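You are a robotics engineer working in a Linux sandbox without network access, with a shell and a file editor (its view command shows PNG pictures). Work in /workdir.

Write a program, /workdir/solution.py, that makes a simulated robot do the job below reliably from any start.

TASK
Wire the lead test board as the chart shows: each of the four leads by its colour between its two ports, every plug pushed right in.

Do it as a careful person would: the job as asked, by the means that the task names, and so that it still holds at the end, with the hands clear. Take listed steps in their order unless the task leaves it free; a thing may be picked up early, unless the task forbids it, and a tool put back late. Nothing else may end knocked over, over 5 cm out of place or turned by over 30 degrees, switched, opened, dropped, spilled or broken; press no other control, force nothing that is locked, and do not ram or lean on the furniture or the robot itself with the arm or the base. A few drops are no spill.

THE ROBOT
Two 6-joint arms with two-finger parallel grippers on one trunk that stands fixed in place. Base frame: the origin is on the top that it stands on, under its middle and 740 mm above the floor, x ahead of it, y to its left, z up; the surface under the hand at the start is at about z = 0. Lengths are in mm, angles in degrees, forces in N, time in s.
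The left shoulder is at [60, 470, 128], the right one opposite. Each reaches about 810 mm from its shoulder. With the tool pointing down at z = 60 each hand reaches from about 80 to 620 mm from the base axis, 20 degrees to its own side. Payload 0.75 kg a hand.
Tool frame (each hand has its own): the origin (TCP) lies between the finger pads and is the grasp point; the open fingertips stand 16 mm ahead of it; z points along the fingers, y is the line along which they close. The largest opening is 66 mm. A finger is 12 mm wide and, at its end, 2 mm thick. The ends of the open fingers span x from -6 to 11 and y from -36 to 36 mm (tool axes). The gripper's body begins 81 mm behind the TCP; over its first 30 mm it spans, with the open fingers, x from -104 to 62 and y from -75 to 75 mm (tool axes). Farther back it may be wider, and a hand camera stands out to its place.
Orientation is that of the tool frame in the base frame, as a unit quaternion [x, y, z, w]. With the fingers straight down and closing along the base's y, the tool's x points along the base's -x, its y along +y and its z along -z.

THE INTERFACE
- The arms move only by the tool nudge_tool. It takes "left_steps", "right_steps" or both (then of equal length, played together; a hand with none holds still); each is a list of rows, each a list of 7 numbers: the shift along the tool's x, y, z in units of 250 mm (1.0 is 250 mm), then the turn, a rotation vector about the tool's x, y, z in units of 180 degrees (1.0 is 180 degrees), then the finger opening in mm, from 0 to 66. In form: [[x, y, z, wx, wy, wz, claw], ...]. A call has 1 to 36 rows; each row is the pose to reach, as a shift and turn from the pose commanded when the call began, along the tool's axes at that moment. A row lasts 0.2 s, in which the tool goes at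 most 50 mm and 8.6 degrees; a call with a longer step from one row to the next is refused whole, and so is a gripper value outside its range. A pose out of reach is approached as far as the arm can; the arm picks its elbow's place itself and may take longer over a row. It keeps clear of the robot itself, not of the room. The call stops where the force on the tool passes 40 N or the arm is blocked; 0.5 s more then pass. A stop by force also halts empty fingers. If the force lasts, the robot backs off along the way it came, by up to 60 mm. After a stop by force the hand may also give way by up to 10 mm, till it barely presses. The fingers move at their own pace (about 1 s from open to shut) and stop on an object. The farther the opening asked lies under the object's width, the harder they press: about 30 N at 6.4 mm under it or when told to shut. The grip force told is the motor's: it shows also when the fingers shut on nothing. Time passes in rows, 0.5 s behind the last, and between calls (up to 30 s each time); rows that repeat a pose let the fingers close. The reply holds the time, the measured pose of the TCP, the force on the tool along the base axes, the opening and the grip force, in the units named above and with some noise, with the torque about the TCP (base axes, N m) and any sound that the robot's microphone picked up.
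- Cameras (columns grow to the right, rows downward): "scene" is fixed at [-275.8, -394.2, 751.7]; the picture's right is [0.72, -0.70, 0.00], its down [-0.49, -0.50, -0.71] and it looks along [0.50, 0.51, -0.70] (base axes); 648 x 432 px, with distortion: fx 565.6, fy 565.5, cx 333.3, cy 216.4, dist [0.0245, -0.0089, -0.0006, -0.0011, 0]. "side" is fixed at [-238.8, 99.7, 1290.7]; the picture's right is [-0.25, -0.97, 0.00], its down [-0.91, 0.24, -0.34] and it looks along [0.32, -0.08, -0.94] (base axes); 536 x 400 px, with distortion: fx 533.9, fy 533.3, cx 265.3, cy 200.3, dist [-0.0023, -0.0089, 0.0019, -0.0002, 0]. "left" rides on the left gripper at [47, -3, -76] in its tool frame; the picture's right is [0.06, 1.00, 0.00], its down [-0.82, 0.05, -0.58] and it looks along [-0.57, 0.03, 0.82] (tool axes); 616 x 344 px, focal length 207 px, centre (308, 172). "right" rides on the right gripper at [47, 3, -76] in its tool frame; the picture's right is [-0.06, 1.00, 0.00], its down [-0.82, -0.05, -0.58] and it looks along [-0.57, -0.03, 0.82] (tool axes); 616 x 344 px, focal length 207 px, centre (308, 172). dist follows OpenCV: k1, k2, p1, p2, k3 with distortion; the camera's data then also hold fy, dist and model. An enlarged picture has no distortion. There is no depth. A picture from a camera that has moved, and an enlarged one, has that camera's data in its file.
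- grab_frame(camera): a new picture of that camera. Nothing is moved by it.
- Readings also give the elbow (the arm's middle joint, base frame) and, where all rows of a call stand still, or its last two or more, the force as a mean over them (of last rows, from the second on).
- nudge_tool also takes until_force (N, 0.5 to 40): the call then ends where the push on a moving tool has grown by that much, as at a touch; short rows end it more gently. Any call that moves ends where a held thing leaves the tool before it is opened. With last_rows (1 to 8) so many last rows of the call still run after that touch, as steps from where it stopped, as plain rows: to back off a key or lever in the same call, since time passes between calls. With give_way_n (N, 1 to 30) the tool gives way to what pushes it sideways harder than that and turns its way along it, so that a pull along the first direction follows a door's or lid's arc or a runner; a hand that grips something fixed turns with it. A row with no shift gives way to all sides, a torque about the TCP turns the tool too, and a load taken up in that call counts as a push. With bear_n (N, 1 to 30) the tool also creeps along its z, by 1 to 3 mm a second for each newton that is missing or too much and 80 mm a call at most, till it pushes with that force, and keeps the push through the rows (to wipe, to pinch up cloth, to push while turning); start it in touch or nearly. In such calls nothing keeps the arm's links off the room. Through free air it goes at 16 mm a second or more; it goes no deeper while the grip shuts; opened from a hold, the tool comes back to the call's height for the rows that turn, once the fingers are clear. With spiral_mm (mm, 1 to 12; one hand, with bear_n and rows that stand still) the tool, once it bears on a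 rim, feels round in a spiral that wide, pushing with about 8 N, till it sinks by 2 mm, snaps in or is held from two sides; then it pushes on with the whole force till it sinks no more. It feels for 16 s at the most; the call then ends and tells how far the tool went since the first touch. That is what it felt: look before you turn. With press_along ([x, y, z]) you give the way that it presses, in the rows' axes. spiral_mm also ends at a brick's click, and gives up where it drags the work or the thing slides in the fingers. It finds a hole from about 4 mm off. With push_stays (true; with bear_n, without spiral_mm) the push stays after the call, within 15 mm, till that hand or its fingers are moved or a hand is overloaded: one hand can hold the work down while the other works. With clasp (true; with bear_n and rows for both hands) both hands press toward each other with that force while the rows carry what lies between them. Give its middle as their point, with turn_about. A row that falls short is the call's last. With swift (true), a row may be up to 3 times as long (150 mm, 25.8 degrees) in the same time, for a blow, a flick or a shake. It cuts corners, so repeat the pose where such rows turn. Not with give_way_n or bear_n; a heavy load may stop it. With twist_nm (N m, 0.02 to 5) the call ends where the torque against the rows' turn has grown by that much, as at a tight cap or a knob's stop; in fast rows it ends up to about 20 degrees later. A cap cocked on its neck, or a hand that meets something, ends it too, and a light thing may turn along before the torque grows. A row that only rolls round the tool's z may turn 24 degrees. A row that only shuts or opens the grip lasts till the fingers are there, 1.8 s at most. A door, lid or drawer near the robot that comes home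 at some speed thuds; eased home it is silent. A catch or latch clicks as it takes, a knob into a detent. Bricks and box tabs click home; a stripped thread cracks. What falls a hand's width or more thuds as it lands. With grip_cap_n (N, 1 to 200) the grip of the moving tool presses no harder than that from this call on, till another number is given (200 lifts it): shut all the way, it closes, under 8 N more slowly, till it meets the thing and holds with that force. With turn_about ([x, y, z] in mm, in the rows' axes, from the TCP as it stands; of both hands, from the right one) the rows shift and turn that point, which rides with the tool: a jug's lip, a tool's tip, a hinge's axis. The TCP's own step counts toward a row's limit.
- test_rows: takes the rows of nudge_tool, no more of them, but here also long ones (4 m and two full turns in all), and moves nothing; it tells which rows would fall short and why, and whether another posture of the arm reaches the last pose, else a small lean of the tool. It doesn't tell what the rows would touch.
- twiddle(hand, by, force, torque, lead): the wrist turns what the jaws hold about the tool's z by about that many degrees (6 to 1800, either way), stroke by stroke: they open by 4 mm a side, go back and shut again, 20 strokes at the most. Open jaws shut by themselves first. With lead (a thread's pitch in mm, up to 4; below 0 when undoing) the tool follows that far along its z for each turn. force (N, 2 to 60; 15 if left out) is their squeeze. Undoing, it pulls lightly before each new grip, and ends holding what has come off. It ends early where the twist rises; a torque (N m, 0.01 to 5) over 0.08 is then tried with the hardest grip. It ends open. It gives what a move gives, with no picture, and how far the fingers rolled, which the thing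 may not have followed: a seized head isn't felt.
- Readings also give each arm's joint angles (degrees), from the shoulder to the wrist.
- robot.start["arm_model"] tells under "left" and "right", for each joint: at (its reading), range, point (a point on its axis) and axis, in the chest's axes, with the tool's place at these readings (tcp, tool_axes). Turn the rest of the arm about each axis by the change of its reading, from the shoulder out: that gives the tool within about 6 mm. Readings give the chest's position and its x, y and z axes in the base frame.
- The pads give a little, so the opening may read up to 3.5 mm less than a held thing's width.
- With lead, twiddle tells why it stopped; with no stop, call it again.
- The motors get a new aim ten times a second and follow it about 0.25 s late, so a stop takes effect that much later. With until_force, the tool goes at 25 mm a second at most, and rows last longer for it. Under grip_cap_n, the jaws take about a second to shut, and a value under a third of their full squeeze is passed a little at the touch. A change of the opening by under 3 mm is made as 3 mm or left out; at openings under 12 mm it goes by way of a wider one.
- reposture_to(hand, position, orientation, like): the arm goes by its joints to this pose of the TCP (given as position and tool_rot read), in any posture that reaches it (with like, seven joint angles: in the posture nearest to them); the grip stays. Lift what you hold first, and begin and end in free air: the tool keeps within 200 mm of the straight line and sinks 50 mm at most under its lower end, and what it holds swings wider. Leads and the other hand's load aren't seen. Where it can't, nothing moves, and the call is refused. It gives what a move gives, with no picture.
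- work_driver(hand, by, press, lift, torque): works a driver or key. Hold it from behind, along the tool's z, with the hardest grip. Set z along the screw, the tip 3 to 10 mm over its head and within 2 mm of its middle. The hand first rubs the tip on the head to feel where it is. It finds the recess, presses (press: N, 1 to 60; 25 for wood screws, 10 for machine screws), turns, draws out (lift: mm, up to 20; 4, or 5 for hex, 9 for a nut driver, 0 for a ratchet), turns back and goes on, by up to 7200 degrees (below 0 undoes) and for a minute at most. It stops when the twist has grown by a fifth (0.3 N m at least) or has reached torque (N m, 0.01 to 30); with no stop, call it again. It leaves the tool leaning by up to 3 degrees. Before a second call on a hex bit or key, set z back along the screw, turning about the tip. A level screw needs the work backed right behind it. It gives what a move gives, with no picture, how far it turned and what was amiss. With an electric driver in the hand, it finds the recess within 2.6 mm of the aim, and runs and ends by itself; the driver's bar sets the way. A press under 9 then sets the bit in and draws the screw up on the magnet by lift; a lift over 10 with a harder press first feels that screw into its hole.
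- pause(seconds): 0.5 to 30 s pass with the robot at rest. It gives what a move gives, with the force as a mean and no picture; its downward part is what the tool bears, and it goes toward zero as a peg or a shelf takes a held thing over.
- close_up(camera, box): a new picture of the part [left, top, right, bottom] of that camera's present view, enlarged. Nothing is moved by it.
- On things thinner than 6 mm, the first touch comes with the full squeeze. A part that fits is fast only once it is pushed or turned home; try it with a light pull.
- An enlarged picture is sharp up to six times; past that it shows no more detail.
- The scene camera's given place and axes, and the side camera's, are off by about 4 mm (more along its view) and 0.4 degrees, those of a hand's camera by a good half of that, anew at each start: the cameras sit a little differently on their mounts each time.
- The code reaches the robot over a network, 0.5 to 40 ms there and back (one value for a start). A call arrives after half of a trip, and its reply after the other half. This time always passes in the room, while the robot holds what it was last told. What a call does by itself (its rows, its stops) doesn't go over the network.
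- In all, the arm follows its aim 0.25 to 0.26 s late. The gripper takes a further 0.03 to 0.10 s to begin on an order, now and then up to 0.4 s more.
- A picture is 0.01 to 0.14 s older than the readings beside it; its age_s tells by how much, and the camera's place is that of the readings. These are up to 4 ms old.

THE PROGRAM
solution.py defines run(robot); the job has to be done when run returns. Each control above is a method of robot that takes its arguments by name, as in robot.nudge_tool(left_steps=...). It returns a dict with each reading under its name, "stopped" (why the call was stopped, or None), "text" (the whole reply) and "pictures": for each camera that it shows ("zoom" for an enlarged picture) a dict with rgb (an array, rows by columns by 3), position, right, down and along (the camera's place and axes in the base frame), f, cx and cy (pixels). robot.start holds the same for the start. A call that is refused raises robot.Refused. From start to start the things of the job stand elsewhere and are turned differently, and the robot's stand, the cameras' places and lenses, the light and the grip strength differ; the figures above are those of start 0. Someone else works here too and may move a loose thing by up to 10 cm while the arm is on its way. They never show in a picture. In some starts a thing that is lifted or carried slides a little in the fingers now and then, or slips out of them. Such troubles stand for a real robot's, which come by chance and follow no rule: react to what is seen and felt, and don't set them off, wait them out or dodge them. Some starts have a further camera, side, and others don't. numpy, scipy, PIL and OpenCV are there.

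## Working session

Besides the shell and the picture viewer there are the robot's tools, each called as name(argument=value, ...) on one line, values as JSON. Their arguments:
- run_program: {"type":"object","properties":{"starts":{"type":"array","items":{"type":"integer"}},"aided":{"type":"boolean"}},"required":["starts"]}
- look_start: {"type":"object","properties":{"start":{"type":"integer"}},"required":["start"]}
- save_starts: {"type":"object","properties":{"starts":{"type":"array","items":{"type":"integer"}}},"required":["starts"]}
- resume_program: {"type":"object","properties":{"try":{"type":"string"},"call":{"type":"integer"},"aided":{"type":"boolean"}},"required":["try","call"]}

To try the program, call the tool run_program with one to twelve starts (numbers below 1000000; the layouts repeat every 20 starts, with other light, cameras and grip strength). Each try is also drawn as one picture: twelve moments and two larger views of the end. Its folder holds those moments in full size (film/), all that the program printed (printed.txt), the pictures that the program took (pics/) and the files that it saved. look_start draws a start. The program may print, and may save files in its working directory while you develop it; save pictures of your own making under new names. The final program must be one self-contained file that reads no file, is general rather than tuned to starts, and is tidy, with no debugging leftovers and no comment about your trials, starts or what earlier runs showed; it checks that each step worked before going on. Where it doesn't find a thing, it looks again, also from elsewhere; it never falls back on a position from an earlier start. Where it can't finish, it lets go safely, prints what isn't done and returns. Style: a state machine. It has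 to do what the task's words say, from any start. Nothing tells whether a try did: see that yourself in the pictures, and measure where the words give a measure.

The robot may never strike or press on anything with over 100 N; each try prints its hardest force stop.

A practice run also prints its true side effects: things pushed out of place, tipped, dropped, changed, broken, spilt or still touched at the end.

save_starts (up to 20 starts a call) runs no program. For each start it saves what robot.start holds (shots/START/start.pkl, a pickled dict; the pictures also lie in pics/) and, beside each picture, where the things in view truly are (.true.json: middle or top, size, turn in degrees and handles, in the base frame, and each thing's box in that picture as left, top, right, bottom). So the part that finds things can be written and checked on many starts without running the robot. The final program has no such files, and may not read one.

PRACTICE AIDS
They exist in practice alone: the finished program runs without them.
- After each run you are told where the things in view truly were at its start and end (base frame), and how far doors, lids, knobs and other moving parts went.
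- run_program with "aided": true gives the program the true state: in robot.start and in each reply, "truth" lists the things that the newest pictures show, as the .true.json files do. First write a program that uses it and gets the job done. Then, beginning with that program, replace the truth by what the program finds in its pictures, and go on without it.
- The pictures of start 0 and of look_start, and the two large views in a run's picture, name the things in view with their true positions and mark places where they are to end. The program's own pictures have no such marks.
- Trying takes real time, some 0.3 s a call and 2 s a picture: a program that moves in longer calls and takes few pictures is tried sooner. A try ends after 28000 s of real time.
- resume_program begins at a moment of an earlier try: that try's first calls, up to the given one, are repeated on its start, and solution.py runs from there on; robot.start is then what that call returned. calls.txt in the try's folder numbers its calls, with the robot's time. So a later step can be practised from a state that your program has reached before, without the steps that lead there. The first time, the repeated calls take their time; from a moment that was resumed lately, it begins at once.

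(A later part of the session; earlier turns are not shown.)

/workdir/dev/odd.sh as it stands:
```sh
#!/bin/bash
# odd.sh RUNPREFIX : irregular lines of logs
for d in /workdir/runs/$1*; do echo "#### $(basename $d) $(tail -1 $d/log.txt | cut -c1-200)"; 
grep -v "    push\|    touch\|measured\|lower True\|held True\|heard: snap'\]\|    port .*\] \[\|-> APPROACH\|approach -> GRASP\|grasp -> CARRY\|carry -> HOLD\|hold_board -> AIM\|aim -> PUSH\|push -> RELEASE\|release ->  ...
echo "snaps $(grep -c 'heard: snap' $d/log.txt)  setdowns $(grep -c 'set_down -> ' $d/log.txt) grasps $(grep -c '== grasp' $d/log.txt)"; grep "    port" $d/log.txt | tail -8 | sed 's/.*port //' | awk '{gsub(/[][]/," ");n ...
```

run_program(starts=[61,79,62,65,67,68,69,70,71,72,73,75])

```text
start 61: the program ran to its end; ended at 522 s after 404 calls; force stops 0; side effects: none; picture: runs/023_start61/film.png
truly, at the start (base frame, mm): red lead middle [205.0, -214.0, 10.0]; red wide plug middle [181.0, -71.0, 13.0], turned 1.0 degrees; red narrow plug middle [225.0, -69.0, 13.0], turned 1.0 degrees; yellow lead middle [200.0, 215.0, 10.0]; yellow wide plug middle [180.0, 70.0, 13.0], turned -179.0 degrees; yellow barrel plug middle [224.0, 71.0, 14.0], turned -179.0 degrees; blue lead middle [297.0, 215.0, 10.0]; blue wide plug middle [276.0, 71.0, 13.0], turned -179.0 degrees; blue narrow plug middle [320.0, 71.0, 13.0], turned -179.0 degrees; green lead middle [301.0, -213.0, 10.0]; green jack plug middle [277.0, -66.0, 14.0], turned 1.0 degrees; green jack plug middle [321.0, -66.0, 14.0], turned 1.0 degrees; lead test board middle [310.0, 1.0, 69.0], turned -89.0 degrees; wiring chart middle [598.0, 42.0, 133.0], turned -90.0 degrees
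truly, at the end (base frame, mm): red lead middle [276.0, 142.0, 27.0]; red wide plug middle [364.0, 119.0, 41.0], turned -90.0 degrees; red narrow plug middle [363.0, 273.0, 40.0], turned -88.0 degrees; yellow lead middle [293.0, 123.0, 22.0]; yellow wide plug middle [363.0, 220.0, 40.0], turned -90.0 degrees; yellow barrel plug middle [366.0, -51.0, 40.0], turned -90.0 degrees; blue lead middle [318.0, -36.0, 20.0]; blue wide plug middle [365.0, 65.0, 40.0], turned -91.0 degrees; blue narrow plug middle [368.0, -216.0, 40.0], turned -90.0 degrees; green lead middle [293.0, -229.0, 23.0]; green jack plug middle [370.0, -105.0, 40.0], turned -89.0 degrees; green jack plug middle [372.0, -270.0, 40.0], turned -90.0 degrees; blue polishing cloth middle [359.0, 524.0, 18.0], its own corners [[299.0, 597.0, 9.0], [337.0, 515.0, 1.0], [346.0, 469.0, 4.0], [412.0, 604.0, 1.0]], 26% lying open; purple t-shirt middle [418.0, -568.0, 44.0], its own corners (two of the hem, then the upper outer ends) [[512.0, -560.0, 4.0], [408.0, -587.0, 2.0], [499.0, -439.0, 12.0], [487.0, -627.0, 1.0]], the middle of its top edge [308.0, -536.0, 4.0], 12% lying open; lead test board middle [311.0, 1.0, 69.0], turned -89.0 degrees
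All eight plugs are in as the chart shows.

start 79: the program ran to its end; ended at 555 s after 431 calls; force stops 0; side effects: none; picture: runs/023_start79/film.png
truly, at the start (base frame, mm): red lead middle [188.0, -215.0, 10.0]; red wide plug middle [165.0, -72.0, 13.0], turned 0.0 degrees; red narrow plug middle [209.0, -71.0, 13.0], turned 0.0 degrees; yellow lead middle [184.0, 213.0, 10.0]; yellow wide plug middle [164.0, 69.0, 13.0], turned -180.0 degrees; yellow barrel plug middle [208.0, 69.0, 14.0], turned -180.0 degrees; blue lead middle [281.0, 213.0, 10.0]; blue wide plug middle [260.0, 69.0, 13.0], turned -180.0 degrees; blue narrow plug middle [304.0, 69.0, 13.0], turned -180.0 degrees; green lead middle [284.0, -215.0, 10.0]; green jack plug middle [261.0, -68.0, 14.0], turned 0.0 degrees; green jack plug middle [305.0, -68.0, 14.0], turned 0.0 degrees; lead test board middle [294.0, -1.0, 69.0], turned -90.0 degrees; wiring chart middle [593.0, 3.0, 133.0], turned -89.0 degrees; blue polishing cloth middle [358.0, 524.0, 18.0], its own corners [[299.0, 597.0, 9.0], [337.0, 515.0, 1.0], [346.0, 469.0, 4.0], [412.0, 604.0, 1.0]], 26% lying open
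truly, at the end (base frame, mm): red lead middle [258.0, 144.0, 26.0]; red wide plug middle [349.0, 117.0, 41.0], turned -90.0 degrees; red narrow plug middle [349.0, 271.0, 40.0], turned -89.0 degrees; yellow lead middle [283.0, 121.0, 20.0]; yellow wide plug middle [348.0, 217.0, 40.0], turned -89.0 degrees; yellow barrel plug middle [350.0, -53.0, 40.0], turned -90.0 degrees; blue lead middle [302.0, -39.0, 19.0]; blue wide plug middle [349.0, 63.0, 40.0], turned -90.0 degrees; blue narrow plug middle [352.0, -219.0, 40.0], turned -90.0 degrees; green lead middle [285.0, -236.0, 23.0]; green jack plug middle [354.0, -108.0, 40.0], turned -89.0 degrees; green jack plug middle [355.0, -272.0, 40.0], turned -90.0 degrees; blue polishing cloth middle [358.0, 524.0, 18.0], its own corners [[299.0, 597.0, 9.0], [337.0, 515.0, 1.0], [346.0, 469.0, 4.0], [412.0, 604.0, 1.0]], 26% lying open; purple t-shirt middle [419.0, -567.0, 44.0], its own corners (two of the hem, then the upper outer ends) [[512.0, -559.0, 4.0], [408.0, -586.0, 2.0], [499.0, -439.0, 12.0], [487.0, -627.0, 1.0]], the middle of its top edge [308.0, -536.0, 4.0], 12% lying open; lead test board middle [295.0, -1.0, 69.0], turned -90.0 degrees
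All eight plugs are in as the chart shows.

start 62: the program ran to its end; ended at 542 s after 413 calls; force stops 0; side effects: none; picture: runs/023_start62/film.png
truly, at the start (base frame, mm): red lead middle [230.0, -254.0, 10.0]; red wide plug middle [213.0, -110.0, 13.0], turned -2.0 degrees; red narrow plug middle [257.0, -110.0, 13.0], turned -2.0 degrees; yellow lead middle [243.0, 174.0, 10.0]; yellow wide plug middle [217.0, 31.0, 13.0], turned 178.0 degrees; yellow barrel plug middle [261.0, 29.0, 14.0], turned 178.0 degrees; blue lead middle [339.0, 171.0, 10.0]; blue wide plug middle [313.0, 28.0, 13.0], turned 178.0 degrees; blue narrow plug middle [357.0, 26.0, 13.0], turned 178.0 degrees; green lead middle [326.0, -257.0, 10.0]; green jack plug middle [309.0, -109.0, 14.0], turned -2.0 degrees; green jack plug middle [353.0, -111.0, 14.0], turned -2.0 degrees; lead test board middle [345.0, -43.0, 69.0], turned -92.0 degrees; wiring chart middle [632.0, 4.0, 133.0], turned -92.0 degrees
truly, at the end (base frame, mm): red lead middle [327.0, 96.0, 20.0]; red wide plug middle [403.0, 72.0, 40.0], turned -92.0 degrees; red narrow plug middle [409.0, 227.0, 40.0], turned -92.0 degrees; yellow lead middle [341.0, 75.0, 23.0]; yellow wide plug middle [406.0, 173.0, 40.0], turned -92.0 degrees; yellow barrel plug middle [398.0, -98.0, 40.0], turned -92.0 degrees; blue lead middle [354.0, -82.0, 20.0]; blue wide plug middle [402.0, 18.0, 40.0], turned -92.0 degrees; blue narrow plug middle [394.0, -263.0, 40.0], turned -92.0 degrees; green lead middle [320.0, -272.0, 22.0]; green jack plug middle [400.0, -152.0, 40.0], turned -91.0 degrees; green jack plug middle [395.0, -317.0, 40.0], turned -92.0 degrees; blue polishing cloth middle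 [409.0, 474.0, 18.0], its own corners [[349.0, 547.0, 9.0], [387.0, 465.0, 1.0], [396.0, 419.0, 4.0], [462.0, 554.0, 1.0]], 26% lying open; purple t-shirt middle [468.0, -618.0, 44.0], its own corners (two of the hem, then the upper outer ends) [[562.0, -610.0, 4.0], [458.0, -637.0, 2.0], [549.0, -489.0, 12.0], [537.0, -677.0, 1.0]], the middle of its top edge [358.0, -586.0, 4.0], 12% lying open; lead test board middle [345.0, -43.0, 69.0], turned -92.0 degrees; wiring chart middle [632.0, 4.0, 133.0], turned -92.0 degrees
All eight plugs are in as the chart shows.

start 65: the program ran to its end; ended at 559 s after 427 calls; force stops 0; side effects: none; picture: runs/023_start65/film.png
truly, at the start (base frame, mm): red lead middle [186.0, -227.0, 10.0]; red wide plug middle [161.0, -84.0, 13.0], turned 1.0 degrees; red narrow plug middle [205.0, -83.0, 13.0], turned 1.0 degrees; yellow lead middle [179.0, 201.0, 10.0]; yellow wide plug middle [159.0, 57.0, 13.0], turned -179.0 degrees; yellow barrel plug middle [203.0, 57.0, 14.0], turned -179.0 degrees; blue lead middle [275.0, 202.0, 10.0]; blue wide plug middle [255.0, 59.0, 13.0], turned -179.0 degrees; blue narrow plug middle [299.0, 58.0, 13.0], turned -179.0 degrees; green lead middle [282.0, -225.0, 10.0]; green jack plug middle [257.0, -79.0, 14.0], turned 1.0 degrees; green jack plug middle [301.0, -78.0, 14.0], turned 1.0 degrees; lead test board middle [290.0, -11.0, 69.0], turned -89.0 degrees; wiring chart middle [580.0, 6.0, 133.0], turned -92.0 degrees
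truly, at the end (base frame, mm): red lead middle [264.0, 129.0, 21.0]; red wide plug middle [345.0, 106.0, 41.0], turned -89.0 degrees; red narrow plug middle [343.0, 261.0, 40.0], turned -89.0 degrees; yellow lead middle [280.0, 104.0, 23.0]; yellow wide plug middle [343.0, 207.0, 40.0], turned -88.0 degrees; yellow barrel plug middle [349.0, -64.0, 40.0], turned -89.0 degrees; blue lead middle [302.0, -50.0, 20.0]; blue wide plug middle [346.0, 52.0, 40.0], turned -89.0 degrees; blue narrow plug middle [352.0, -229.0, 40.0], turned -89.0 degrees; green lead middle [279.0, -244.0, 23.0]; green jack plug middle [353.0, -118.0, 40.0], turned -88.0 degrees; green jack plug middle [356.0, -283.0, 40.0], turned -89.0 degrees; blue polishing cloth middle [359.0, 524.0, 18.0], its own corners [[299.0, 597.0, 9.0], [337.0, 515.0, 1.0], [346.0, 469.0, 4.0], [412.0, 604.0, 1.0]], 26% lying open; purple t-shirt middle [418.0, -568.0, 44.0], its own corners (two of the hem, then the upper outer ends) [[512.0, -560.0, 4.0], [408.0, -587.0, 2.0], [499.0, -439.0, 12.0], [487.0, -627.0, 1.0]], the middle of its top edge [308.0, -536.0, 4.0], 12% lying open; lead test board middle [293.0, -12.0, 69.0], turned -89.0 degrees
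All eight plugs are in as the chart shows.

start 67: the program ran to its end; ended at 537 s after 414 calls; force stops 0; side effects: none; picture: runs/023_start67/film.png
truly, at the start (base frame, mm): red lead middle [190.0, -202.0, 10.0]; red wide plug middle [170.0, -58.0, 13.0], turned -1.0 degrees; red narrow plug middle [214.0, -58.0, 13.0], turned -1.0 degrees; yellow lead middle [197.0, 227.0, 10.0]; yellow wide plug middle [173.0, 83.0, 13.0], turned 179.0 degrees; yellow barrel plug middle [217.0, 82.0, 14.0], turned 179.0 degrees; blue lead middle [294.0, 224.0, 10.0]; blue wide plug middle [269.0, 81.0, 13.0], turned 179.0 degrees; blue narrow plug middle [313.0, 80.0, 13.0], turned 179.0 degrees; green lead middle [286.0, -203.0, 10.0]; green jack plug middle [266.0, -56.0, 14.0], turned -1.0 degrees; green jack plug middle [310.0, -57.0, 14.0], turned -1.0 degrees; lead test board middle [301.0, 10.0, 69.0], turned -91.0 degrees; wiring chart middle [595.0, 15.0, 133.0], turned -90.0 degrees
truly, at the end (base frame, mm): red lead middle [267.0, 162.0, 21.0]; red wide plug middle [359.0, 127.0, 40.0], turned -91.0 degrees; red narrow plug middle [362.0, 281.0, 40.0], turned -91.0 degrees; yellow lead middle [294.0, 127.0, 22.0]; yellow wide plug middle [360.0, 227.0, 41.0], turned -90.0 degrees; yellow barrel plug middle [356.0, -44.0, 40.0], turned -91.0 degrees; blue lead middle [308.0, -28.0, 19.0]; blue wide plug middle [358.0, 73.0, 40.0], turned -92.0 degrees; blue narrow plug middle [353.0, -209.0, 40.0], turned -92.0 degrees; green lead middle [278.0, -221.0, 22.0]; green jack plug middle [358.0, -98.0, 40.0], turned -90.0 degrees; green jack plug middle [355.0, -263.0, 40.0], turned -92.0 degrees; blue polishing cloth middle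 [359.0, 524.0, 18.0], its own corners [[299.0, 597.0, 9.0], [337.0, 515.0, 1.0], [346.0, 469.0, 4.0], [412.0, 604.0, 1.0]], 26% lying open; purple t-shirt middle [418.0, -568.0, 44.0], its own corners (two of the hem, then the upper outer ends) [[512.0, -560.0, 4.0], [408.0, -587.0, 2.0], [499.0, -439.0, 12.0], [487.0, -627.0, 1.0]], the middle of its top edge [308.0, -536.0, 4.0], 12% lying open; lead test board middle [302.0, 10.0, 69.0], turned -91.0 degrees
All eight plugs are in as the chart shows.

start 68: the program ran to its end; ended at 538 s after 404 calls; force stops 0; side effects: none; picture: runs/023_start68/film.png
truly, at the start (base frame, mm): red lead middle [185.0, -225.0, 10.0]; red wide plug middle [161.0, -82.0, 13.0], turned 1.0 degrees; red narrow plug middle [205.0, -80.0, 13.0], turned 1.0 degrees; yellow lead middle [180.0, 204.0, 10.0]; yellow wide plug middle [159.0, 59.0, 13.0], turned -179.0 degrees; yellow barrel plug middle [203.0, 60.0, 14.0], turned -179.0 degrees; blue lead middle [276.0, 204.0, 10.0]; blue wide plug middle [255.0, 61.0, 13.0], turned -179.0 degrees; blue narrow plug middle [299.0, 60.0, 13.0], turned -179.0 degrees; green lead middle [281.0, -224.0, 10.0]; green jack plug middle [257.0, -77.0, 14.0], turned 1.0 degrees; green jack plug middle [301.0, -77.0, 14.0], turned 1.0 degrees; lead test board middle [290.0, -10.0, 69.0], turned -89.0 degrees; wiring chart middle [575.0, 47.0, 133.0], turned -90.0 degrees; blue polishing cloth middle [359.0, 524.0, 18.0], its own corners [[299.0, 597.0, 9.0], [337.0, 515.0, 1.0], [346.0, 469.0, 4.0], [412.0, 604.0, 1.0]], 26% lying open
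truly, at the end (base frame, mm): red lead middle [258.0, 132.0, 25.0]; red wide plug middle [344.0, 108.0, 41.0], turned -90.0 degrees; red narrow plug middle [343.0, 262.0, 40.0], turned -88.0 degrees; yellow lead middle [274.0, 109.0, 21.0]; yellow wide plug middle [343.0, 209.0, 40.0], turned -89.0 degrees; yellow barrel plug middle [346.0, -62.0, 40.0], turned -90.0 degrees; blue lead middle [296.0, -48.0, 20.0]; blue wide plug middle [345.0, 54.0, 40.0], turned -90.0 degrees; blue narrow plug middle [348.0, -227.0, 40.0], turned -90.0 degrees; green lead middle [274.0, -240.0, 23.0]; green jack plug middle [350.0, -116.0, 40.0], turned -89.0 degrees; green jack plug middle [352.0, -281.0, 40.0], turned -90.0 degrees; blue polishing cloth middle [359.0, 524.0, 18.0], its own corners [[299.0, 597.0, 9.0], [337.0, 515.0, 1.0], [346.0, 469.0, 4.0], [412.0, 604.0, 1.0]], 26% lying open; purple t-shirt middle [418.0, -568.0, 44.0], its own corners (two of the hem, then the upper outer ends) [[512.0, -560.0, 4.0], [408.0, -587.0, 2.0], [499.0, -439.0, 12.0], [487.0, -627.0, 1.0]], the middle of its top edge [308.0, -536.0, 4.0], 12% lying open; lead test board middle [291.0, -10.0, 69.0], turned -89.0 degrees; wiring chart middle [575.0, 47.0, 133.0], turned -90.0 degrees
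All eight plugs are in as the chart shows.

start 69: the program ran to its end; ended at 621 s after 474 calls; force stops 0; side effects: none; picture: runs/023_start69/film.png
truly, at the start (base frame, mm): red lead middle [250.0, -254.0, 10.0]; red wide plug middle [229.0, -110.0, 13.0], turned -1.0 degrees; red narrow plug middle [273.0, -110.0, 13.0], turned -1.0 degrees; yellow lead middle [254.0, 175.0, 10.0]; yellow wide plug middle [231.0, 31.0, 13.0], turned 179.0 degrees; yellow barrel plug middle [275.0, 30.0, 14.0], turned 179.0 degrees; blue lead middle [351.0, 173.0, 10.0]; blue wide plug middle [327.0, 30.0, 13.0], turned 179.0 degrees; blue narrow plug middle [371.0, 29.0, 13.0], turned 179.0 degrees; green lead middle [346.0, -255.0, 10.0]; green jack plug middle [325.0, -108.0, 14.0], turned -1.0 degrees; green jack plug middle [369.0, -108.0, 14.0], turned -1.0 degrees; lead test board middle [360.0, -41.0, 69.0], turned -91.0 degrees; wiring chart middle [645.0, -35.0, 133.0], turned -90.0 degrees; blue polishing cloth middle [408.0, 474.0, 18.0], its own corners [[349.0, 547.0, 9.0], [387.0, 465.0, 1.0], [396.0, 419.0, 4.0], [462.0, 554.0, 1.0]], 26% lying open
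truly, at the end (base frame, mm): red lead middle [331.0, 106.0, 22.0]; red wide plug middle [417.0, 76.0, 41.0], turned -91.0 degrees; red narrow plug middle [419.0, 231.0, 40.0], turned -91.0 degrees; yellow lead middle [352.0, 77.0, 23.0]; yellow wide plug middle [418.0, 176.0, 40.0], turned -90.0 degrees; yellow barrel plug middle [415.0, -94.0, 40.0], turned -91.0 degrees; blue lead middle [366.0, -78.0, 21.0]; blue wide plug middle [416.0, 22.0, 40.0], turned -91.0 degrees; blue narrow plug middle [414.0, -259.0, 40.0], turned -91.0 degrees; green lead middle [328.0, -265.0, 20.0]; green jack plug middle [418.0, -149.0, 40.0], turned -90.0 degrees; green jack plug middle [416.0, -313.0, 40.0], turned -91.0 degrees; blue polishing cloth middle [408.0, 474.0, 18.0], its own corners [[349.0, 547.0, 9.0], [387.0, 465.0, 1.0], [396.0, 419.0, 4.0], [462.0, 554.0, 1.0]], 26% lying open; purple t-shirt middle [469.0, -617.0, 44.0], its own corners (two of the hem, then the upper outer ends) [[562.0, -609.0, 4.0], [458.0, -636.0, 2.0], [549.0, -489.0, 12.0], [537.0, -677.0, 1.0]], the middle of its top edge [358.0, -586.0, 4.0], 12% lying open; lead test board middle [361.0, -41.0, 69.0], turned -91.0 degrees
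All eight plugs are in as the chart shows.

start 70: the program ran to its end; ended at 569 s after 433 calls; force stops 0; side effects: none; picture: runs/023_start70/film.png
truly, at the start (base frame, mm): red lead middle [198.0, -213.0, 10.0]; red wide plug middle [174.0, -70.0, 13.0], turned 1.0 degrees; red narrow plug middle [218.0, -68.0, 13.0], turned 1.0 degrees; yellow lead middle [193.0, 216.0, 10.0]; yellow wide plug middle [173.0, 71.0, 13.0], turned -179.0 degrees; yellow barrel plug middle [217.0, 72.0, 14.0], turned -179.0 degrees; blue lead middle [289.0, 216.0, 10.0]; blue wide plug middle [269.0, 72.0, 13.0], turned -179.0 degrees; blue narrow plug middle [313.0, 72.0, 13.0], turned -179.0 degrees; green lead middle [294.0, -212.0, 10.0]; green jack plug middle [270.0, -65.0, 14.0], turned 1.0 degrees; green jack plug middle [314.0, -65.0, 14.0], turned 1.0 degrees; lead test board middle [303.0, 2.0, 69.0], turned -89.0 degrees; wiring chart middle [585.0, 7.0, 133.0], turned -90.0 degrees
truly, at the end (base frame, mm): red lead middle [275.0, 142.0, 24.0]; red wide plug middle [358.0, 120.0, 41.0], turned -89.0 degrees; red narrow plug middle [357.0, 275.0, 40.0], turned -89.0 degrees; yellow lead middle [295.0, 125.0, 20.0]; yellow wide plug middle [357.0, 221.0, 40.0], turned -89.0 degrees; yellow barrel plug middle [360.0, -50.0, 40.0], turned -90.0 degrees; blue lead middle [312.0, -34.0, 21.0]; blue wide plug middle [358.0, 66.0, 40.0], turned -91.0 degrees; blue narrow plug middle [362.0, -215.0, 40.0], turned -90.0 degrees; green lead middle [275.0, -222.0, 20.0]; green jack plug middle [364.0, -104.0, 40.0], turned -89.0 degrees; green jack plug middle [366.0, -269.0, 40.0], turned -90.0 degrees; blue polishing cloth middle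 [359.0, 524.0, 18.0], its own corners [[299.0, 597.0, 9.0], [337.0, 515.0, 1.0], [346.0, 469.0, 4.0], [412.0, 604.0, 1.0]], 26% lying open; purple t-shirt middle [418.0, -568.0, 44.0], its own corners (two of the hem, then the upper outer ends) [[512.0, -560.0, 4.0], [408.0, -587.0, 2.0], [499.0, -439.0, 12.0], [487.0, -627.0, 1.0]], the middle of its top edge [308.0, -536.0, 4.0], 12% lying open; lead test board middle [305.0, 2.0, 69.0], turned -89.0 degrees
All eight plugs are in as the chart shows.

start 71: the program ran to its end; ended at 550 s after 415 calls; force stops 0; side effects: none; picture: runs/023_start71/film.png
truly, at the start (base frame, mm): red lead middle [241.0, -175.0, 10.0]; red wide plug middle [218.0, -32.0, 13.0], turned 1.0 degrees; red narrow plug middle [262.0, -31.0, 13.0], turned 1.0 degrees; yellow lead middle [236.0, 253.0, 10.0]; yellow wide plug middle [216.0, 109.0, 13.0], turned -179.0 degrees; yellow barrel plug middle [260.0, 109.0, 14.0], turned -179.0 degrees; blue lead middle [333.0, 253.0, 10.0]; blue wide plug middle [312.0, 110.0, 13.0], turned -179.0 degrees; blue narrow plug middle [356.0, 109.0, 13.0], turned -179.0 degrees; green lead middle [337.0, -174.0, 10.0]; green jack plug middle [313.0, -28.0, 14.0], turned 1.0 degrees; green jack plug middle [357.0, -27.0, 14.0], turned 1.0 degrees; lead test board middle [347.0, 40.0, 69.0], turned -89.0 degrees; wiring chart middle [642.0, 86.0, 133.0], turned -89.0 degrees
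truly, at the end (base frame, mm): red lead middle [308.0, 190.0, 22.0]; red wide plug middle [401.0, 157.0, 41.0], turned -89.0 degrees; red narrow plug middle [400.0, 312.0, 40.0], turned -90.0 degrees; yellow lead middle [336.0, 156.0, 22.0]; yellow wide plug middle [400.0, 258.0, 40.0], turned -89.0 degrees; yellow barrel plug middle [403.0, -13.0, 40.0], turned -90.0 degrees; blue lead middle [351.0, 3.0, 21.0]; blue wide plug middle [402.0, 104.0, 40.0], turned -90.0 degrees; blue narrow plug middle [405.0, -177.0, 40.0], turned -91.0 degrees; green lead middle [319.0, -185.0, 21.0]; green jack plug middle [407.0, -67.0, 40.0], turned -89.0 degrees; green jack plug middle [409.0, -232.0, 40.0], turned -90.0 degrees; purple t-shirt middle [468.0, -517.0, 44.0], its own corners (two of the hem, then the upper outer ends) [[562.0, -509.0, 4.0], [458.0, -536.0, 2.0], [549.0, -389.0, 12.0], [537.0, -577.0, 1.0]], the middle of its top edge [358.0, -486.0, 4.0], 12% lying open; lead test board middle [348.0, 40.0, 69.0], turned -89.0 degrees
All eight plugs are in as the chart shows.

start 72: the program ran to its end; ended at 499 s after 362 calls; force stops 0; side effects: none; picture: runs/023_start72/film.png
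truly, at the start (base frame, mm): red lead middle [232.0, -114.0, 10.0]; red wide plug middle [210.0, 29.0, 13.0], turned 0.0 degrees; red narrow plug middle [254.0, 30.0, 13.0], turned 0.0 degrees; yellow lead middle [232.0, 314.0, 10.0]; yellow wide plug middle [210.0, 170.0, 13.0], turned -180.0 degrees; yellow barrel plug middle [254.0, 170.0, 14.0], turned -180.0 degrees; blue lead middle [328.0, 313.0, 10.0]; blue wide plug middle [306.0, 170.0, 13.0], turned -180.0 degrees; blue narrow plug middle [350.0, 169.0, 13.0], turned 180.0 degrees; green lead middle [328.0, -114.0, 10.0]; green jack plug middle [306.0, 32.0, 14.0], turned 0.0 degrees; green jack plug middle [350.0, 32.0, 14.0], turned 0.0 degrees; purple t-shirt middle [468.0, -468.0, 44.0], its own corners (two of the hem, then the upper outer ends) [[562.0, -460.0, 4.0], [458.0, -487.0, 2.0], [549.0, -339.0, 12.0], [537.0, -527.0, 1.0]], the middle of its top edge [358.0, -436.0, 4.0], 12% lying open; lead test board middle [340.0, 99.0, 69.0], turned -90.0 degrees; wiring chart middle [643.0, 148.0, 133.0], turned -91.0 degrees
truly, at the end (base frame, mm): red lead middle [334.0, 234.0, 23.0]; red wide plug middle [395.0, 217.0, 40.0], turned -90.0 degrees; red narrow plug middle [396.0, 371.0, 40.0], turned -90.0 degrees; yellow lead middle [330.0, 218.0, 27.0]; yellow wide plug middle [395.0, 317.0, 40.0], turned -90.0 degrees; yellow barrel plug middle [395.0, 46.0, 40.0], turned -90.0 degrees; blue lead middle [350.0, 61.0, 19.0]; blue wide plug middle [395.0, 163.0, 40.0], turned -91.0 degrees; blue narrow plug middle [396.0, -119.0, 40.0], turned -90.0 degrees; green lead middle [321.0, -132.0, 23.0]; green jack plug middle [399.0, -8.0, 40.0], turned -90.0 degrees; green jack plug middle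 [399.0, -172.0, 40.0], turned -90.0 degrees; blue polishing cloth middle [409.0, 624.0, 18.0], its own corners [[349.0, 697.0, 9.0], [387.0, 615.0, 1.0], [396.0, 569.0, 4.0], [462.0, 704.0, 1.0]], 26% lying open; purple t-shirt middle [468.0, -468.0, 44.0], its own corners (two of the hem, then the upper outer ends) [[562.0, -460.0, 4.0], [458.0, -487.0, 2.0], [549.0, -339.0, 12.0], [537.0, -527.0, 1.0]], the middle of its top edge [358.0, -436.0, 4.0], 12% lying open; lead test board middle [341.0, 99.0, 69.0], turned -90.0 degrees
All eight plugs are in as the chart shows.

start 73: the program ran to its end; ended at 553 s after 420 calls; force stops 0; side effects: none; picture: runs/023_start73/film.png
truly, at the start (base frame, mm): red lead middle [212.0, -239.0, 10.0]; red wide plug middle [195.0, -95.0, 13.0], turned -2.0 degrees; red narrow plug middle [239.0, -96.0, 13.0], turned -2.0 degrees; yellow lead middle [227.0, 189.0, 10.0]; yellow wide plug middle [200.0, 46.0, 13.0], turned 178.0 degrees; yellow barrel plug middle [244.0, 44.0, 14.0], turned 178.0 degrees; blue lead middle [323.0, 185.0, 10.0]; blue wide plug middle [296.0, 43.0, 13.0], turned 178.0 degrees; blue narrow plug middle [340.0, 40.0, 13.0], turned 178.0 degrees; green lead middle [308.0, -242.0, 10.0]; green jack plug middle [291.0, -95.0, 14.0], turned -2.0 degrees; green jack plug middle [335.0, -97.0, 14.0], turned -2.0 degrees; lead test board middle [328.0, -29.0, 69.0], turned -92.0 degrees; wiring chart middle [636.0, -59.0, 133.0], turned -89.0 degrees; blue polishing cloth middle [408.0, 474.0, 18.0], its own corners [[349.0, 547.0, 9.0], [387.0, 465.0, 1.0], [396.0, 419.0, 4.0], [462.0, 554.0, 1.0]], 26% lying open
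truly, at the end (base frame, mm): red lead middle [300.0, 120.0, 22.0]; red wide plug middle [387.0, 86.0, 41.0], turned -92.0 degrees; red narrow plug middle [393.0, 240.0, 40.0], turned -92.0 degrees; yellow lead middle [323.0, 88.0, 22.0]; yellow wide plug middle [390.0, 186.0, 40.0], turned -91.0 degrees; yellow barrel plug middle [381.0, -84.0, 40.0], turned -92.0 degrees; blue lead middle [334.0, -66.0, 20.0]; blue wide plug middle [385.0, 32.0, 40.0], turned -92.0 degrees; blue narrow plug middle [376.0, -249.0, 40.0], turned -93.0 degrees; green lead middle [302.0, -257.0, 22.0]; green jack plug middle [382.0, -139.0, 40.0], turned -92.0 degrees; green jack plug middle [377.0, -303.0, 40.0], turned -92.0 degrees; blue polishing cloth middle [408.0, 474.0, 18.0], its own corners [[349.0, 547.0, 9.0], [387.0, 465.0, 1.0], [396.0, 419.0, 4.0], [462.0, 554.0, 1.0]], 26% lying open; lead test board middle [328.0, -29.0, 69.0], turned -92.0 degrees; purple t-shirt middle [469.0, -617.0, 44.0], its own corners (two of the hem, then the upper outer ends) [[562.0, -609.0, 4.0], [458.0, -636.0, 2.0], [549.0, -489.0, 12.0], [537.0, -677.0, 1.0]], the middle of its top edge [358.0, -586.0, 4.0], 12% lying open
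All eight plugs are in as the chart shows.

start 75: the program ran to its end; ended at 576 s after 449 calls; force stops 0; side effects: none; picture: runs/023_start75/film.png
truly, at the start (base frame, mm): red lead middle [246.0, -213.0, 10.0]; red wide plug middle [223.0, -70.0, 13.0], turned 0.0 degrees; red narrow plug middle [267.0, -69.0, 13.0], turned 0.0 degrees; yellow lead middle [244.0, 215.0, 10.0]; yellow wide plug middle [223.0, 71.0, 13.0], turned -180.0 degrees; yellow barrel plug middle [267.0, 71.0, 14.0], turned -180.0 degrees; blue lead middle [340.0, 215.0, 10.0]; blue wide plug middle [319.0, 72.0, 13.0], turned -180.0 degrees; blue narrow plug middle [363.0, 71.0, 13.0], turned -180.0 degrees; green lead middle [342.0, -213.0, 10.0]; green jack plug middle [319.0, -66.0, 14.0], turned 0.0 degrees; green jack plug middle [363.0, -66.0, 14.0], turned 0.0 degrees; lead test board middle [353.0, 1.0, 69.0], turned -90.0 degrees; wiring chart middle [635.0, 50.0, 133.0], turned -93.0 degrees
truly, at the end (base frame, mm): red lead middle [331.0, 137.0, 24.0]; red wide plug middle [408.0, 119.0, 40.0], turned -90.0 degrees; red narrow plug middle [408.0, 273.0, 40.0], turned -88.0 degrees; yellow lead middle [337.0, 124.0, 22.0]; yellow wide plug middle [407.0, 219.0, 40.0], turned -90.0 degrees; yellow barrel plug middle [409.0, -51.0, 40.0], turned -90.0 degrees; blue lead middle [364.0, -36.0, 20.0]; blue wide plug middle [408.0, 65.0, 40.0], turned -91.0 degrees; blue narrow plug middle [410.0, -217.0, 40.0], turned -90.0 degrees; green lead middle [335.0, -229.0, 22.0]; green jack plug middle [412.0, -106.0, 40.0], turned -89.0 degrees; green jack plug middle [413.0, -270.0, 40.0], turned -90.0 degrees; blue polishing cloth middle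 [408.0, 524.0, 18.0], its own corners [[349.0, 597.0, 9.0], [387.0, 515.0, 1.0], [396.0, 469.0, 4.0], [462.0, 604.0, 1.0]], 26% lying open; purple t-shirt middle [469.0, -567.0, 44.0], its own corners (two of the hem, then the upper outer ends) [[562.0, -559.0, 4.0], [458.0, -586.0, 2.0], [549.0, -439.0, 12.0], [537.0, -627.0, 1.0]], the middle of its top edge [358.0, -536.0, 4.0], 12% lying open; lead test board middle [354.0, 1.0, 69.0], turned -90.0 degrees; wiring chart middle [635.0, 50.0, 133.0], turned -93.0 degrees
All eight plugs are in as the chart shows.
```

```bash
cd /workdir/dev; ./odd.sh 023 150 | grep -v "survey -> CHOOSE.*t=\|board .* None" | cut -c1-170
```

```text
#### 023_start61 [404] cpu 22.36 {}
[30] == survey -> CHOOSE ['yellow wide (-131,71,13) -90 m1.00', 'blue wide (-34,71,13) -90 m0.99', 'blue narrow (10,68,13) -90 m0.96', 'red wide (-131
[161] == approach -> CHOOSE  t=213.6
snaps 8  setdowns 3 grasps 11
0.1/-0/1 -0.1/1/-0 -0.0/2/-1 0.2/4/0 0.0/1/0 -0.0/1/-0 0.7/0/-0 0.8/0/-1 
#### 023_start62 [413] cpu 23.36 {}
[29] == survey -> CHOOSE ['yellow wide (-129,71,13) -90 m1.02', 'blue wide (-33,71,13) -90 m1.04', 'blue narrow (11,69,13) -90 m1.03', 'red wide (-130
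[160] == approach -> CHOOSE  t=213.2
snaps 8  setdowns 4 grasps 12
0.1/-1/-0 0.2/1/-0 -0.2/1/0 -0.1/2/-0 0.7/1/-1 0.7/1/-0 0.6/0/-0 0.3/1/-1 
#### 023_start65 [427] cpu 23.89 {}
[29] == survey -> CHOOSE ['yellow wide (-131,71,13) -90 m0.99', 'blue wide (-34,70,13) -89 m0.97', 'blue narrow (10,68,13) -90 m0.95', 'green jack (-3
[75] == check_seat -> HOLD_BOARD  t=95.3
[79] == hold_board -> PUSH_HOME [ 94.38 -95.38  86.38] F [ 1.4 -6.2 22.7] t=103.2
[89] == push_home -> RELEASE  t=115.7
[196] == approach -> CHOOSE  t=260.8
snaps 8  setdowns 3 grasps 11
0.0/0/-0 -0.2/1/0 -0.1/2/-0 0.0/3/0 0.0/1/-0 -0.2/1/0 0.7/1/-1 0.5/0/-0 
#### 023_start67 [414] cpu 22.50 {}
[30] == survey -> CHOOSE ['yellow wide (-131,71,13) -90 m1.01', 'blue wide (-34,71,13) -89 m0.99', 'blue narrow (10,69,13) -90 m0.98', 'red wide (-131
[53]     loosen 8 (1.5,)
[169] == approach -> CHOOSE  t=223.7
snaps 8  setdowns 3 grasps 11
-0.0/-0/-0 -0.2/2/1 0.2/2/-0 0.5/2/-1 0.2/0/-0 0.4/0/1 0.5/0/-1 0.7/1/-1 
#### 023_start68 [404] cpu 22.01 {}
[29] == survey -> CHOOSE ['blue wide (-34,71,13) -90 m0.98', 'blue narrow (10,68,13) -90 m0.98', 'red wide (-131,-70,13) 90 m1.01', 'red narrow (-86,-
[160] == approach -> CHOOSE  t=219.0
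snaps 8  setdowns 3 grasps 11
0.0/-0/2 -0.3/1/0 -0.0/2/-1 0.2/3/0 0.3/1/-0 0.5/1/1 0.7/1/-1 0.2/0/-0 
#### 023_start69 [474] cpu 24.68 {'stroke POWER PACK OUT A': 9}
[30] == survey -> CHOOSE ['yellow wide (-131,70,13) -90 m1.01', 'blue wide (-34,70,13) -90 m1.02', 'blue narrow (10,68,13) -90 m1.00', 'red wide (-130
[170] == approach -> CHOOSE  t=229.4
snaps 8  setdowns 4 grasps 12
0.2/1/0 0.2/-0/0 -0.1/2/-0 0.1/4/0 0.2/1/0 0.2/1/-0 0.7/1/-1 0.7/-0/-1 
#### 023_start70 [433] cpu 22.74 {}
[29] == survey -> CHOOSE ['yellow wide (-131,71,13) -90 m1.00', 'blue wide (-34,70,13) -90 m1.02', 'blue narrow (10,68,13) -90 m0.98', 'red wide (-130
[168] == approach -> CHOOSE  t=227.8
snaps 8  setdowns 3 grasps 11
-0.1/1/-0 0.3/0/0 -0.1/2/-2 0.3/4/0 0.2/1/-0 0.0/1/0 0.7/1/-1 0.5/0/-1 
#### 023_start71 [415] cpu 22.27 {}
[29] == survey -> CHOOSE ['yellow wide (-130,70,13) -90 m1.00', 'blue wide (-34,70,13) -90 m1.00', 'blue narrow (10,68,13) -90 m0.96', 'red wide (-131
[171] == approach -> CHOOSE  t=231.6
snaps 8  setdowns 3 grasps 11
-0.1/-0/-0 0.0/1/0 0.1/2/-0 0.1/3/0 0.1/1/0 0.2/1/0 -0.0/0/-2 0.4/0/-0 
#### 023_start72 [362] cpu 19.80 {}
[29] == survey -> CHOOSE ['blue wide (-34,70,13) -90 m1.02', 'blue narrow (10,68,13) -90 m0.99', 'red wide (-130,-71,13) 90 m1.00', 'red narrow (-86,-
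[158] == approach -> CHOOSE  t=222.2
[309] == approach -> CHOOSE  t=420.0
snaps 8  setdowns 1 grasps 9
-0.4/2/-0 -0.0/-0/-0 -0.0/2/-1 -0.3/3/1 0.1/1/-0 0.1/1/0 0.4/0/-0 0.6/1/-1 
#### 023_start73 [420] cpu 22.36 {}
[33] == survey -> CHOOSE ['yellow wide (-131,71,13) -90 m1.01', 'blue wide (-34,70,13) -90 m1.01', 'blue narrow (10,68,13) -90 m1.01', 'red wide (-131
snaps 8  setdowns 3 grasps 11
0.1/1/0 0.3/-0/0 0.1/3/0 -0.2/2/-0 0.2/1/0 0.2/1/-0 0.2/1/-1 0.5/1/-1 
#### 023_start75 [449] cpu 25.20 {'stroke POWER PACK OUT B': 8}
[30] == survey -> CHOOSE ['yellow wide (-131,71,13) -90 m1.01', 'blue wide (-34,70,13) -90 m1.04', 'blue narrow (10,68,13) -90 m1.01', 'red wide (-130
[167] == approach -> CHOOSE  t=221.3
[405] == inspect -> CHECK_SEAT  t=525.8
[411] == check_seat -> HOLD_BOARD  t=528.6
[419] == hold_board -> PUSH_HOME [ 92.24 -99.92  85.68] F [ 2.6 -5.4 28.8] t=541.1
[427] == push_home -> RELEASE  t=551.2
snaps 8  setdowns 3 grasps 11
-0.0/1/-0 0.1/0/1 -0.2/2/-1 -0.1/2/0 0.1/0/-0 0.4/0/1 1.1/1/-0 0.7/-0/-1 
#### 023_start79 [431] cpu 24.49 {}
[37] == survey -> CHOOSE ['red wide (-130,-70,13) 90 m0.99', 'red narrow (-86,-68,13) 90 m0.98', 'yellow barrel (-86,71,14) -90 m0.94', 'blue wide (-3
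[175] == approach -> CHOOSE  t=229.3
[213] == choose -> SURVEY METER OUT t=275.2
[224] == survey -> CHOOSE ['red wide (-130,-70,13) 90 m0.99', 'red narrow (-86,-68,13) 90 m0.98', 'yellow barrel (-86,71,14) -90 m0.94', 'yellow wide 
snaps 8  setdowns 3 grasps 11
0.2/0/0 0.1/1/0 0.3/5/0 -0.1/2/-0 0.1/1/0 0.0/1/-0 0.2/0/0 0.4/1/-1 
```

View /workdir/runs/023_start69/film.png

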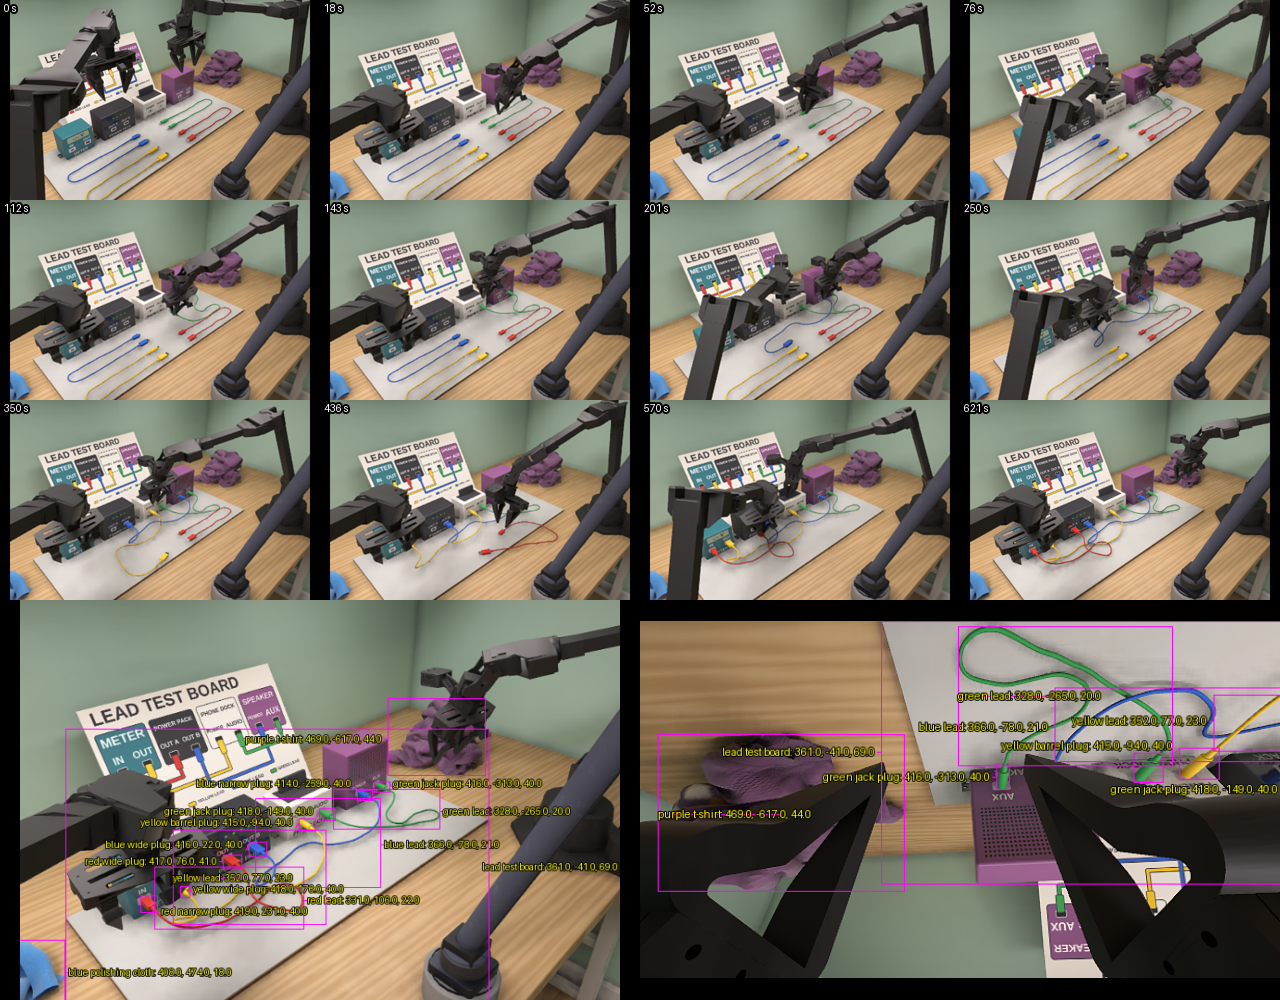

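```bash
cd /workdir/dev; sed -n '/^\[5[0-9]\]/,/^\[9[4-9]\]/p' ../runs/023_start65/log.txt | cut -c1-150 | head -50; echo; grep "port\|snap\|== push\|== inspect\|GRASP" ../runs/023_start75/log.txt | cut -c1-140 | head -70
```

```text
[51]     touch [1.43 1.87 0.8 ]
[53]     touch [ 1.83 -0.92  1.36]
[55]     touch [ 2.02 -0.63  0.76]
[56]     push 6 [ 2.53 -0.64  0.47] [-13.6  -4.9  -2.6] 21.90
[57]     push 9 [ 3.21 -0.17  0.02] [-13.9  -5.   -4.1] 22.30
[58]     push 12 [ 5.89 -0.15  1.17] [-14.7  -5.1  -5.7] 22.00
[58] == aim -> PUSH  t=77.9
[59]     push 15 [ 8.75 -0.13  1.97] [-23.7  -7.9  -2.8] 21.00
[60]     push 17.50 [9.77 0.19 1.47] [-31.2  -7.2  -0.4] 21.30
[61]     push 20 [11.54 -0.01  1.61] [-28.2  -6.2   1.8] 20.60
[62]     push 22 [15.09 -0.44  1.33] [-27.8  -6.5  -4.2] 19.20
[64]     held True [-3.25 -0.11 -1.91] [ 0.    2.63 -0.47] 0.79 0.82 3.01
[65] == push -> RELEASE  t=82.5
[67] == release -> CHECK_SEAT  t=86.6
[72]     port SPEAKER AUX [-3.08 -0.01 -0.07] [ 0.    0.61 -0.47] 0.93
[75]     port SPEAKER AUX [-3.36  0.36 -0.01] [-0.    0.51 -0.21] 0.93
[75] == check_seat -> HOLD_BOARD  t=95.3
[79] == hold_board -> PUSH_HOME [ 94.38 -95.38  86.38] F [ 1.4 -6.2 22.7] t=103.2
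[83]     lower True [-0.31 -0.41  0.39]
[85]     push 5 [10.36  0.61 -0.25] [-6.6  0.7  4.5] 21.50
[86]     push 10 [12.51  0.67  1.06] [-16.8  -3.7  -3.3] 21.60
[87]   robot:  ['heard: snap']
[87]     push 15 [14.5   0.46  0.98] [-26.8  -7.    1.6] 21.50
[88]     push 14 [14.58  0.48  0.5 ] [-27.8  -6.    1.8] 21.20
[89] == push_home -> RELEASE  t=115.7
[91] == release -> CHECK_SEAT  t=119.5
[96]     port SPEAKER AUX [ 0.81 -0.16  0.03] [-0.    0.95  0.06] 0.95

[35] == approach -> GRASP SPEAKER AUX green jack (10,-69,14) 90 m0.91 right direct=True [ 10. -73.  27.] z[ 0.    0.34 -0.94] t=42.2
[61] == push -> RELEASE  t=75.0
[68]     port SPEAKER AUX [-0.8  -0.11 -0.02] [ 0.    0.99 -0.03] 0.95
[73] == approach -> GRASP PHONE DOCK AUDIO green jack (-34,-71,14) 90 m0.90 right direct=True [-34. -74.  27.] z[ 0.    0.34 -0.94] t=91.5
[96]   robot:  ['heard: snap']
[98] == push -> RELEASE  t=125.5
[105]     port PHONE DOCK AUDIO [ 0.5  -0.04 -0.  ] [ 0.    0.97 -0.01] 0.89
[111] == approach -> GRASP SPEAKER POWER blue narrow (10,68,13) -90 m0.91 left direct=False [ 8. 68. 27.] z[ 0.12 -0.1  -0.99] t=143.2
[128] == approach -> GRASP SPEAKER POWER blue narrow (-22,-49,13) -89 m0.86 right direct=True [-22. -45.  27.] z[ 0.01 -0.34 -0.94] t=168.1
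[152]   robot:  ['heard: snap']
[154] == push -> RELEASE  t=204.4
[161]     port SPEAKER POWER [ 0.87 -0.14 -0.01] [ 0.06  0.2  -0.25] 0.90
[172] == approach -> GRASP POWER PACK OUT B blue wide (-48,61,13) -80 m0.88 left direct=True [-48.  65.  27.] z[ 0.06 -0.34 -0.94] t=224.5
[212]   robot:  ['heard: snap']
[214] == push -> RELEASE  t=276.9
[221]     port POWER PACK OUT B [ 0.37 -0.08 -0.02] [-0.06  3.92 -0.01] 0.85
[226] == approach -> GRASP PHONE DOCK POWER yellow barrel (-87,69,14) -90 m0.80 left direct=True [-87.  75.  27.] z[ 0.   -0.44 -0.9 ] t=292
[246]   robot:  ['heard: snap']
[248] == push -> RELEASE  t=321.5
[255]     port PHONE DOCK POWER [ 0.16 -0.12  0.02] [-0.    0.56 -0.13] 0.91
[260] == approach -> GRASP METER OUT yellow wide (-135,67,13) -72 m0.97 left direct=True [-136.   69.   27.] z[ 0.07 -0.23 -0.97] t=335.4
[280]   robot:  ['heard: snap']
[282] == push -> RELEASE  t=367.1
[289]     port METER OUT [ 0.13  0.07 -0.03] [ 0.03  1.92 -0.43] 0.92
[295] == approach -> GRASP POWER PACK OUT A red wide (-131,-70,13) 90 m0.85 right direct=False [-131.  -74.   27.] z[-0.    0.34 -0.94] t=38
[311] == approach -> GRASP METER IN red narrow (-86,-67,13) 95 m0.89 right direct=False [-86. -71.  27.] z[-0.03  0.34 -0.94] t=403.2
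[328] == approach -> GRASP METER IN red narrow (-61,23,13) 75 m0.93 left direct=True [-62.  19.  27.] z[ 0.09  0.33 -0.94] t=427.0
[349]   robot:  ['heard: snap']
[351] == push -> RELEASE  t=457.9
[358]     port METER IN [ 0.16 -0.01 -0.02] [-0.34  1.52 -0.02] 0.88
[363] == approach -> GRASP POWER PACK OUT A red wide (-133,8,13) 87 m0.91 left direct=True [-134.    4.   27.] z[ 0.02  0.34 -0.94] t=473.5
[383]   robot:  ['heard: snap']
[385] == push -> RELEASE  t=504.5
[392]     port POWER PACK OUT A [0.1  0.26 0.01] [-0.1   2.28  0.56] 0.83
[395]     port METER OUT [-0.29  0.02 -0.03] [ 0.14  0.87 -0.44] 0.90
[395]     port METER IN [-0.07 -0.14 -0.04] [-0.29  0.68  1.24] 0.90
[398]     port POWER PACK OUT B [ 0.23  0.07 -0.02] [ 0.01  1.61 -0.98] 0.84
[398]     port POWER PACK OUT A [0.35 0.36 0.02] [-0.16  2.22  0.35] 0.84
[402]     port PHONE DOCK POWER [ 0.29 -0.03 -0.01] [ 0.    0.29 -0.26] 0.91
[402]     port PHONE DOCK AUDIO [ 0.42 -0.24  0.03] [-0.    0.57  0.43] 0.91
[405]     port SPEAKER AUX [-0.97 -0.23 -0.01] [ 0.    0.18 -0.34] 0.91
[405]     port SPEAKER POWER [ 0.65 -0.3  -0.03] [-0.03 -0.15 -0.46] 0.91
[405] == inspect -> CHECK_SEAT  t=525.8
[408]     port SPEAKER AUX [-1.06  0.01 -0.04] [ 0.    0.34 -0.36] 0.95
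[411]     port SPEAKER AUX [-1.    0.25  0.01] [ 0.   -0.04 -0.31] 0.94
[425]   robot:  ['heard: snap']
[427] == push_home -> RELEASE  t=551.2
[434]     port SPEAKER AUX [ 0.92 -0.08  0.  ] [-0.    0.91 -0.38] 0.94
[438]     port METER OUT [-0.04  0.02 -0.02] [ 0.08  0.71 -0.34] 0.89
[438]     port METER IN [ 0.15 -0.16 -0.04] [-0.3   0.46  1.18] 0.89
[441]     port POWER PACK OUT B [-0.23 -0.07 -0.02] [-0.18  1.83 -1.19] 0.83
[441]     port POWER PACK OUT A [-0.15  0.09 -0.02] [-0.09  1.7   0.14] 0.83
[445]     port PHONE DOCK POWER [0.14 0.27 0.03] [ 0.    0.13 -0.32] 0.89
[445]     port PHONE DOCK AUDIO [ 0.36  0.05 -0.  ] [0.   0.26 0.51] 0.89
[448]     port SPEAKER AUX [1.09 0.01 0.  ] [ 0.    0.82 -0.32] 0.90
[448]     port SPEAKER POWER [ 0.73 -0.1  -0.01] [ 0.1  -0.02 -0.52] 0.90
[448] == inspect -> FINISH  t=574.4
```

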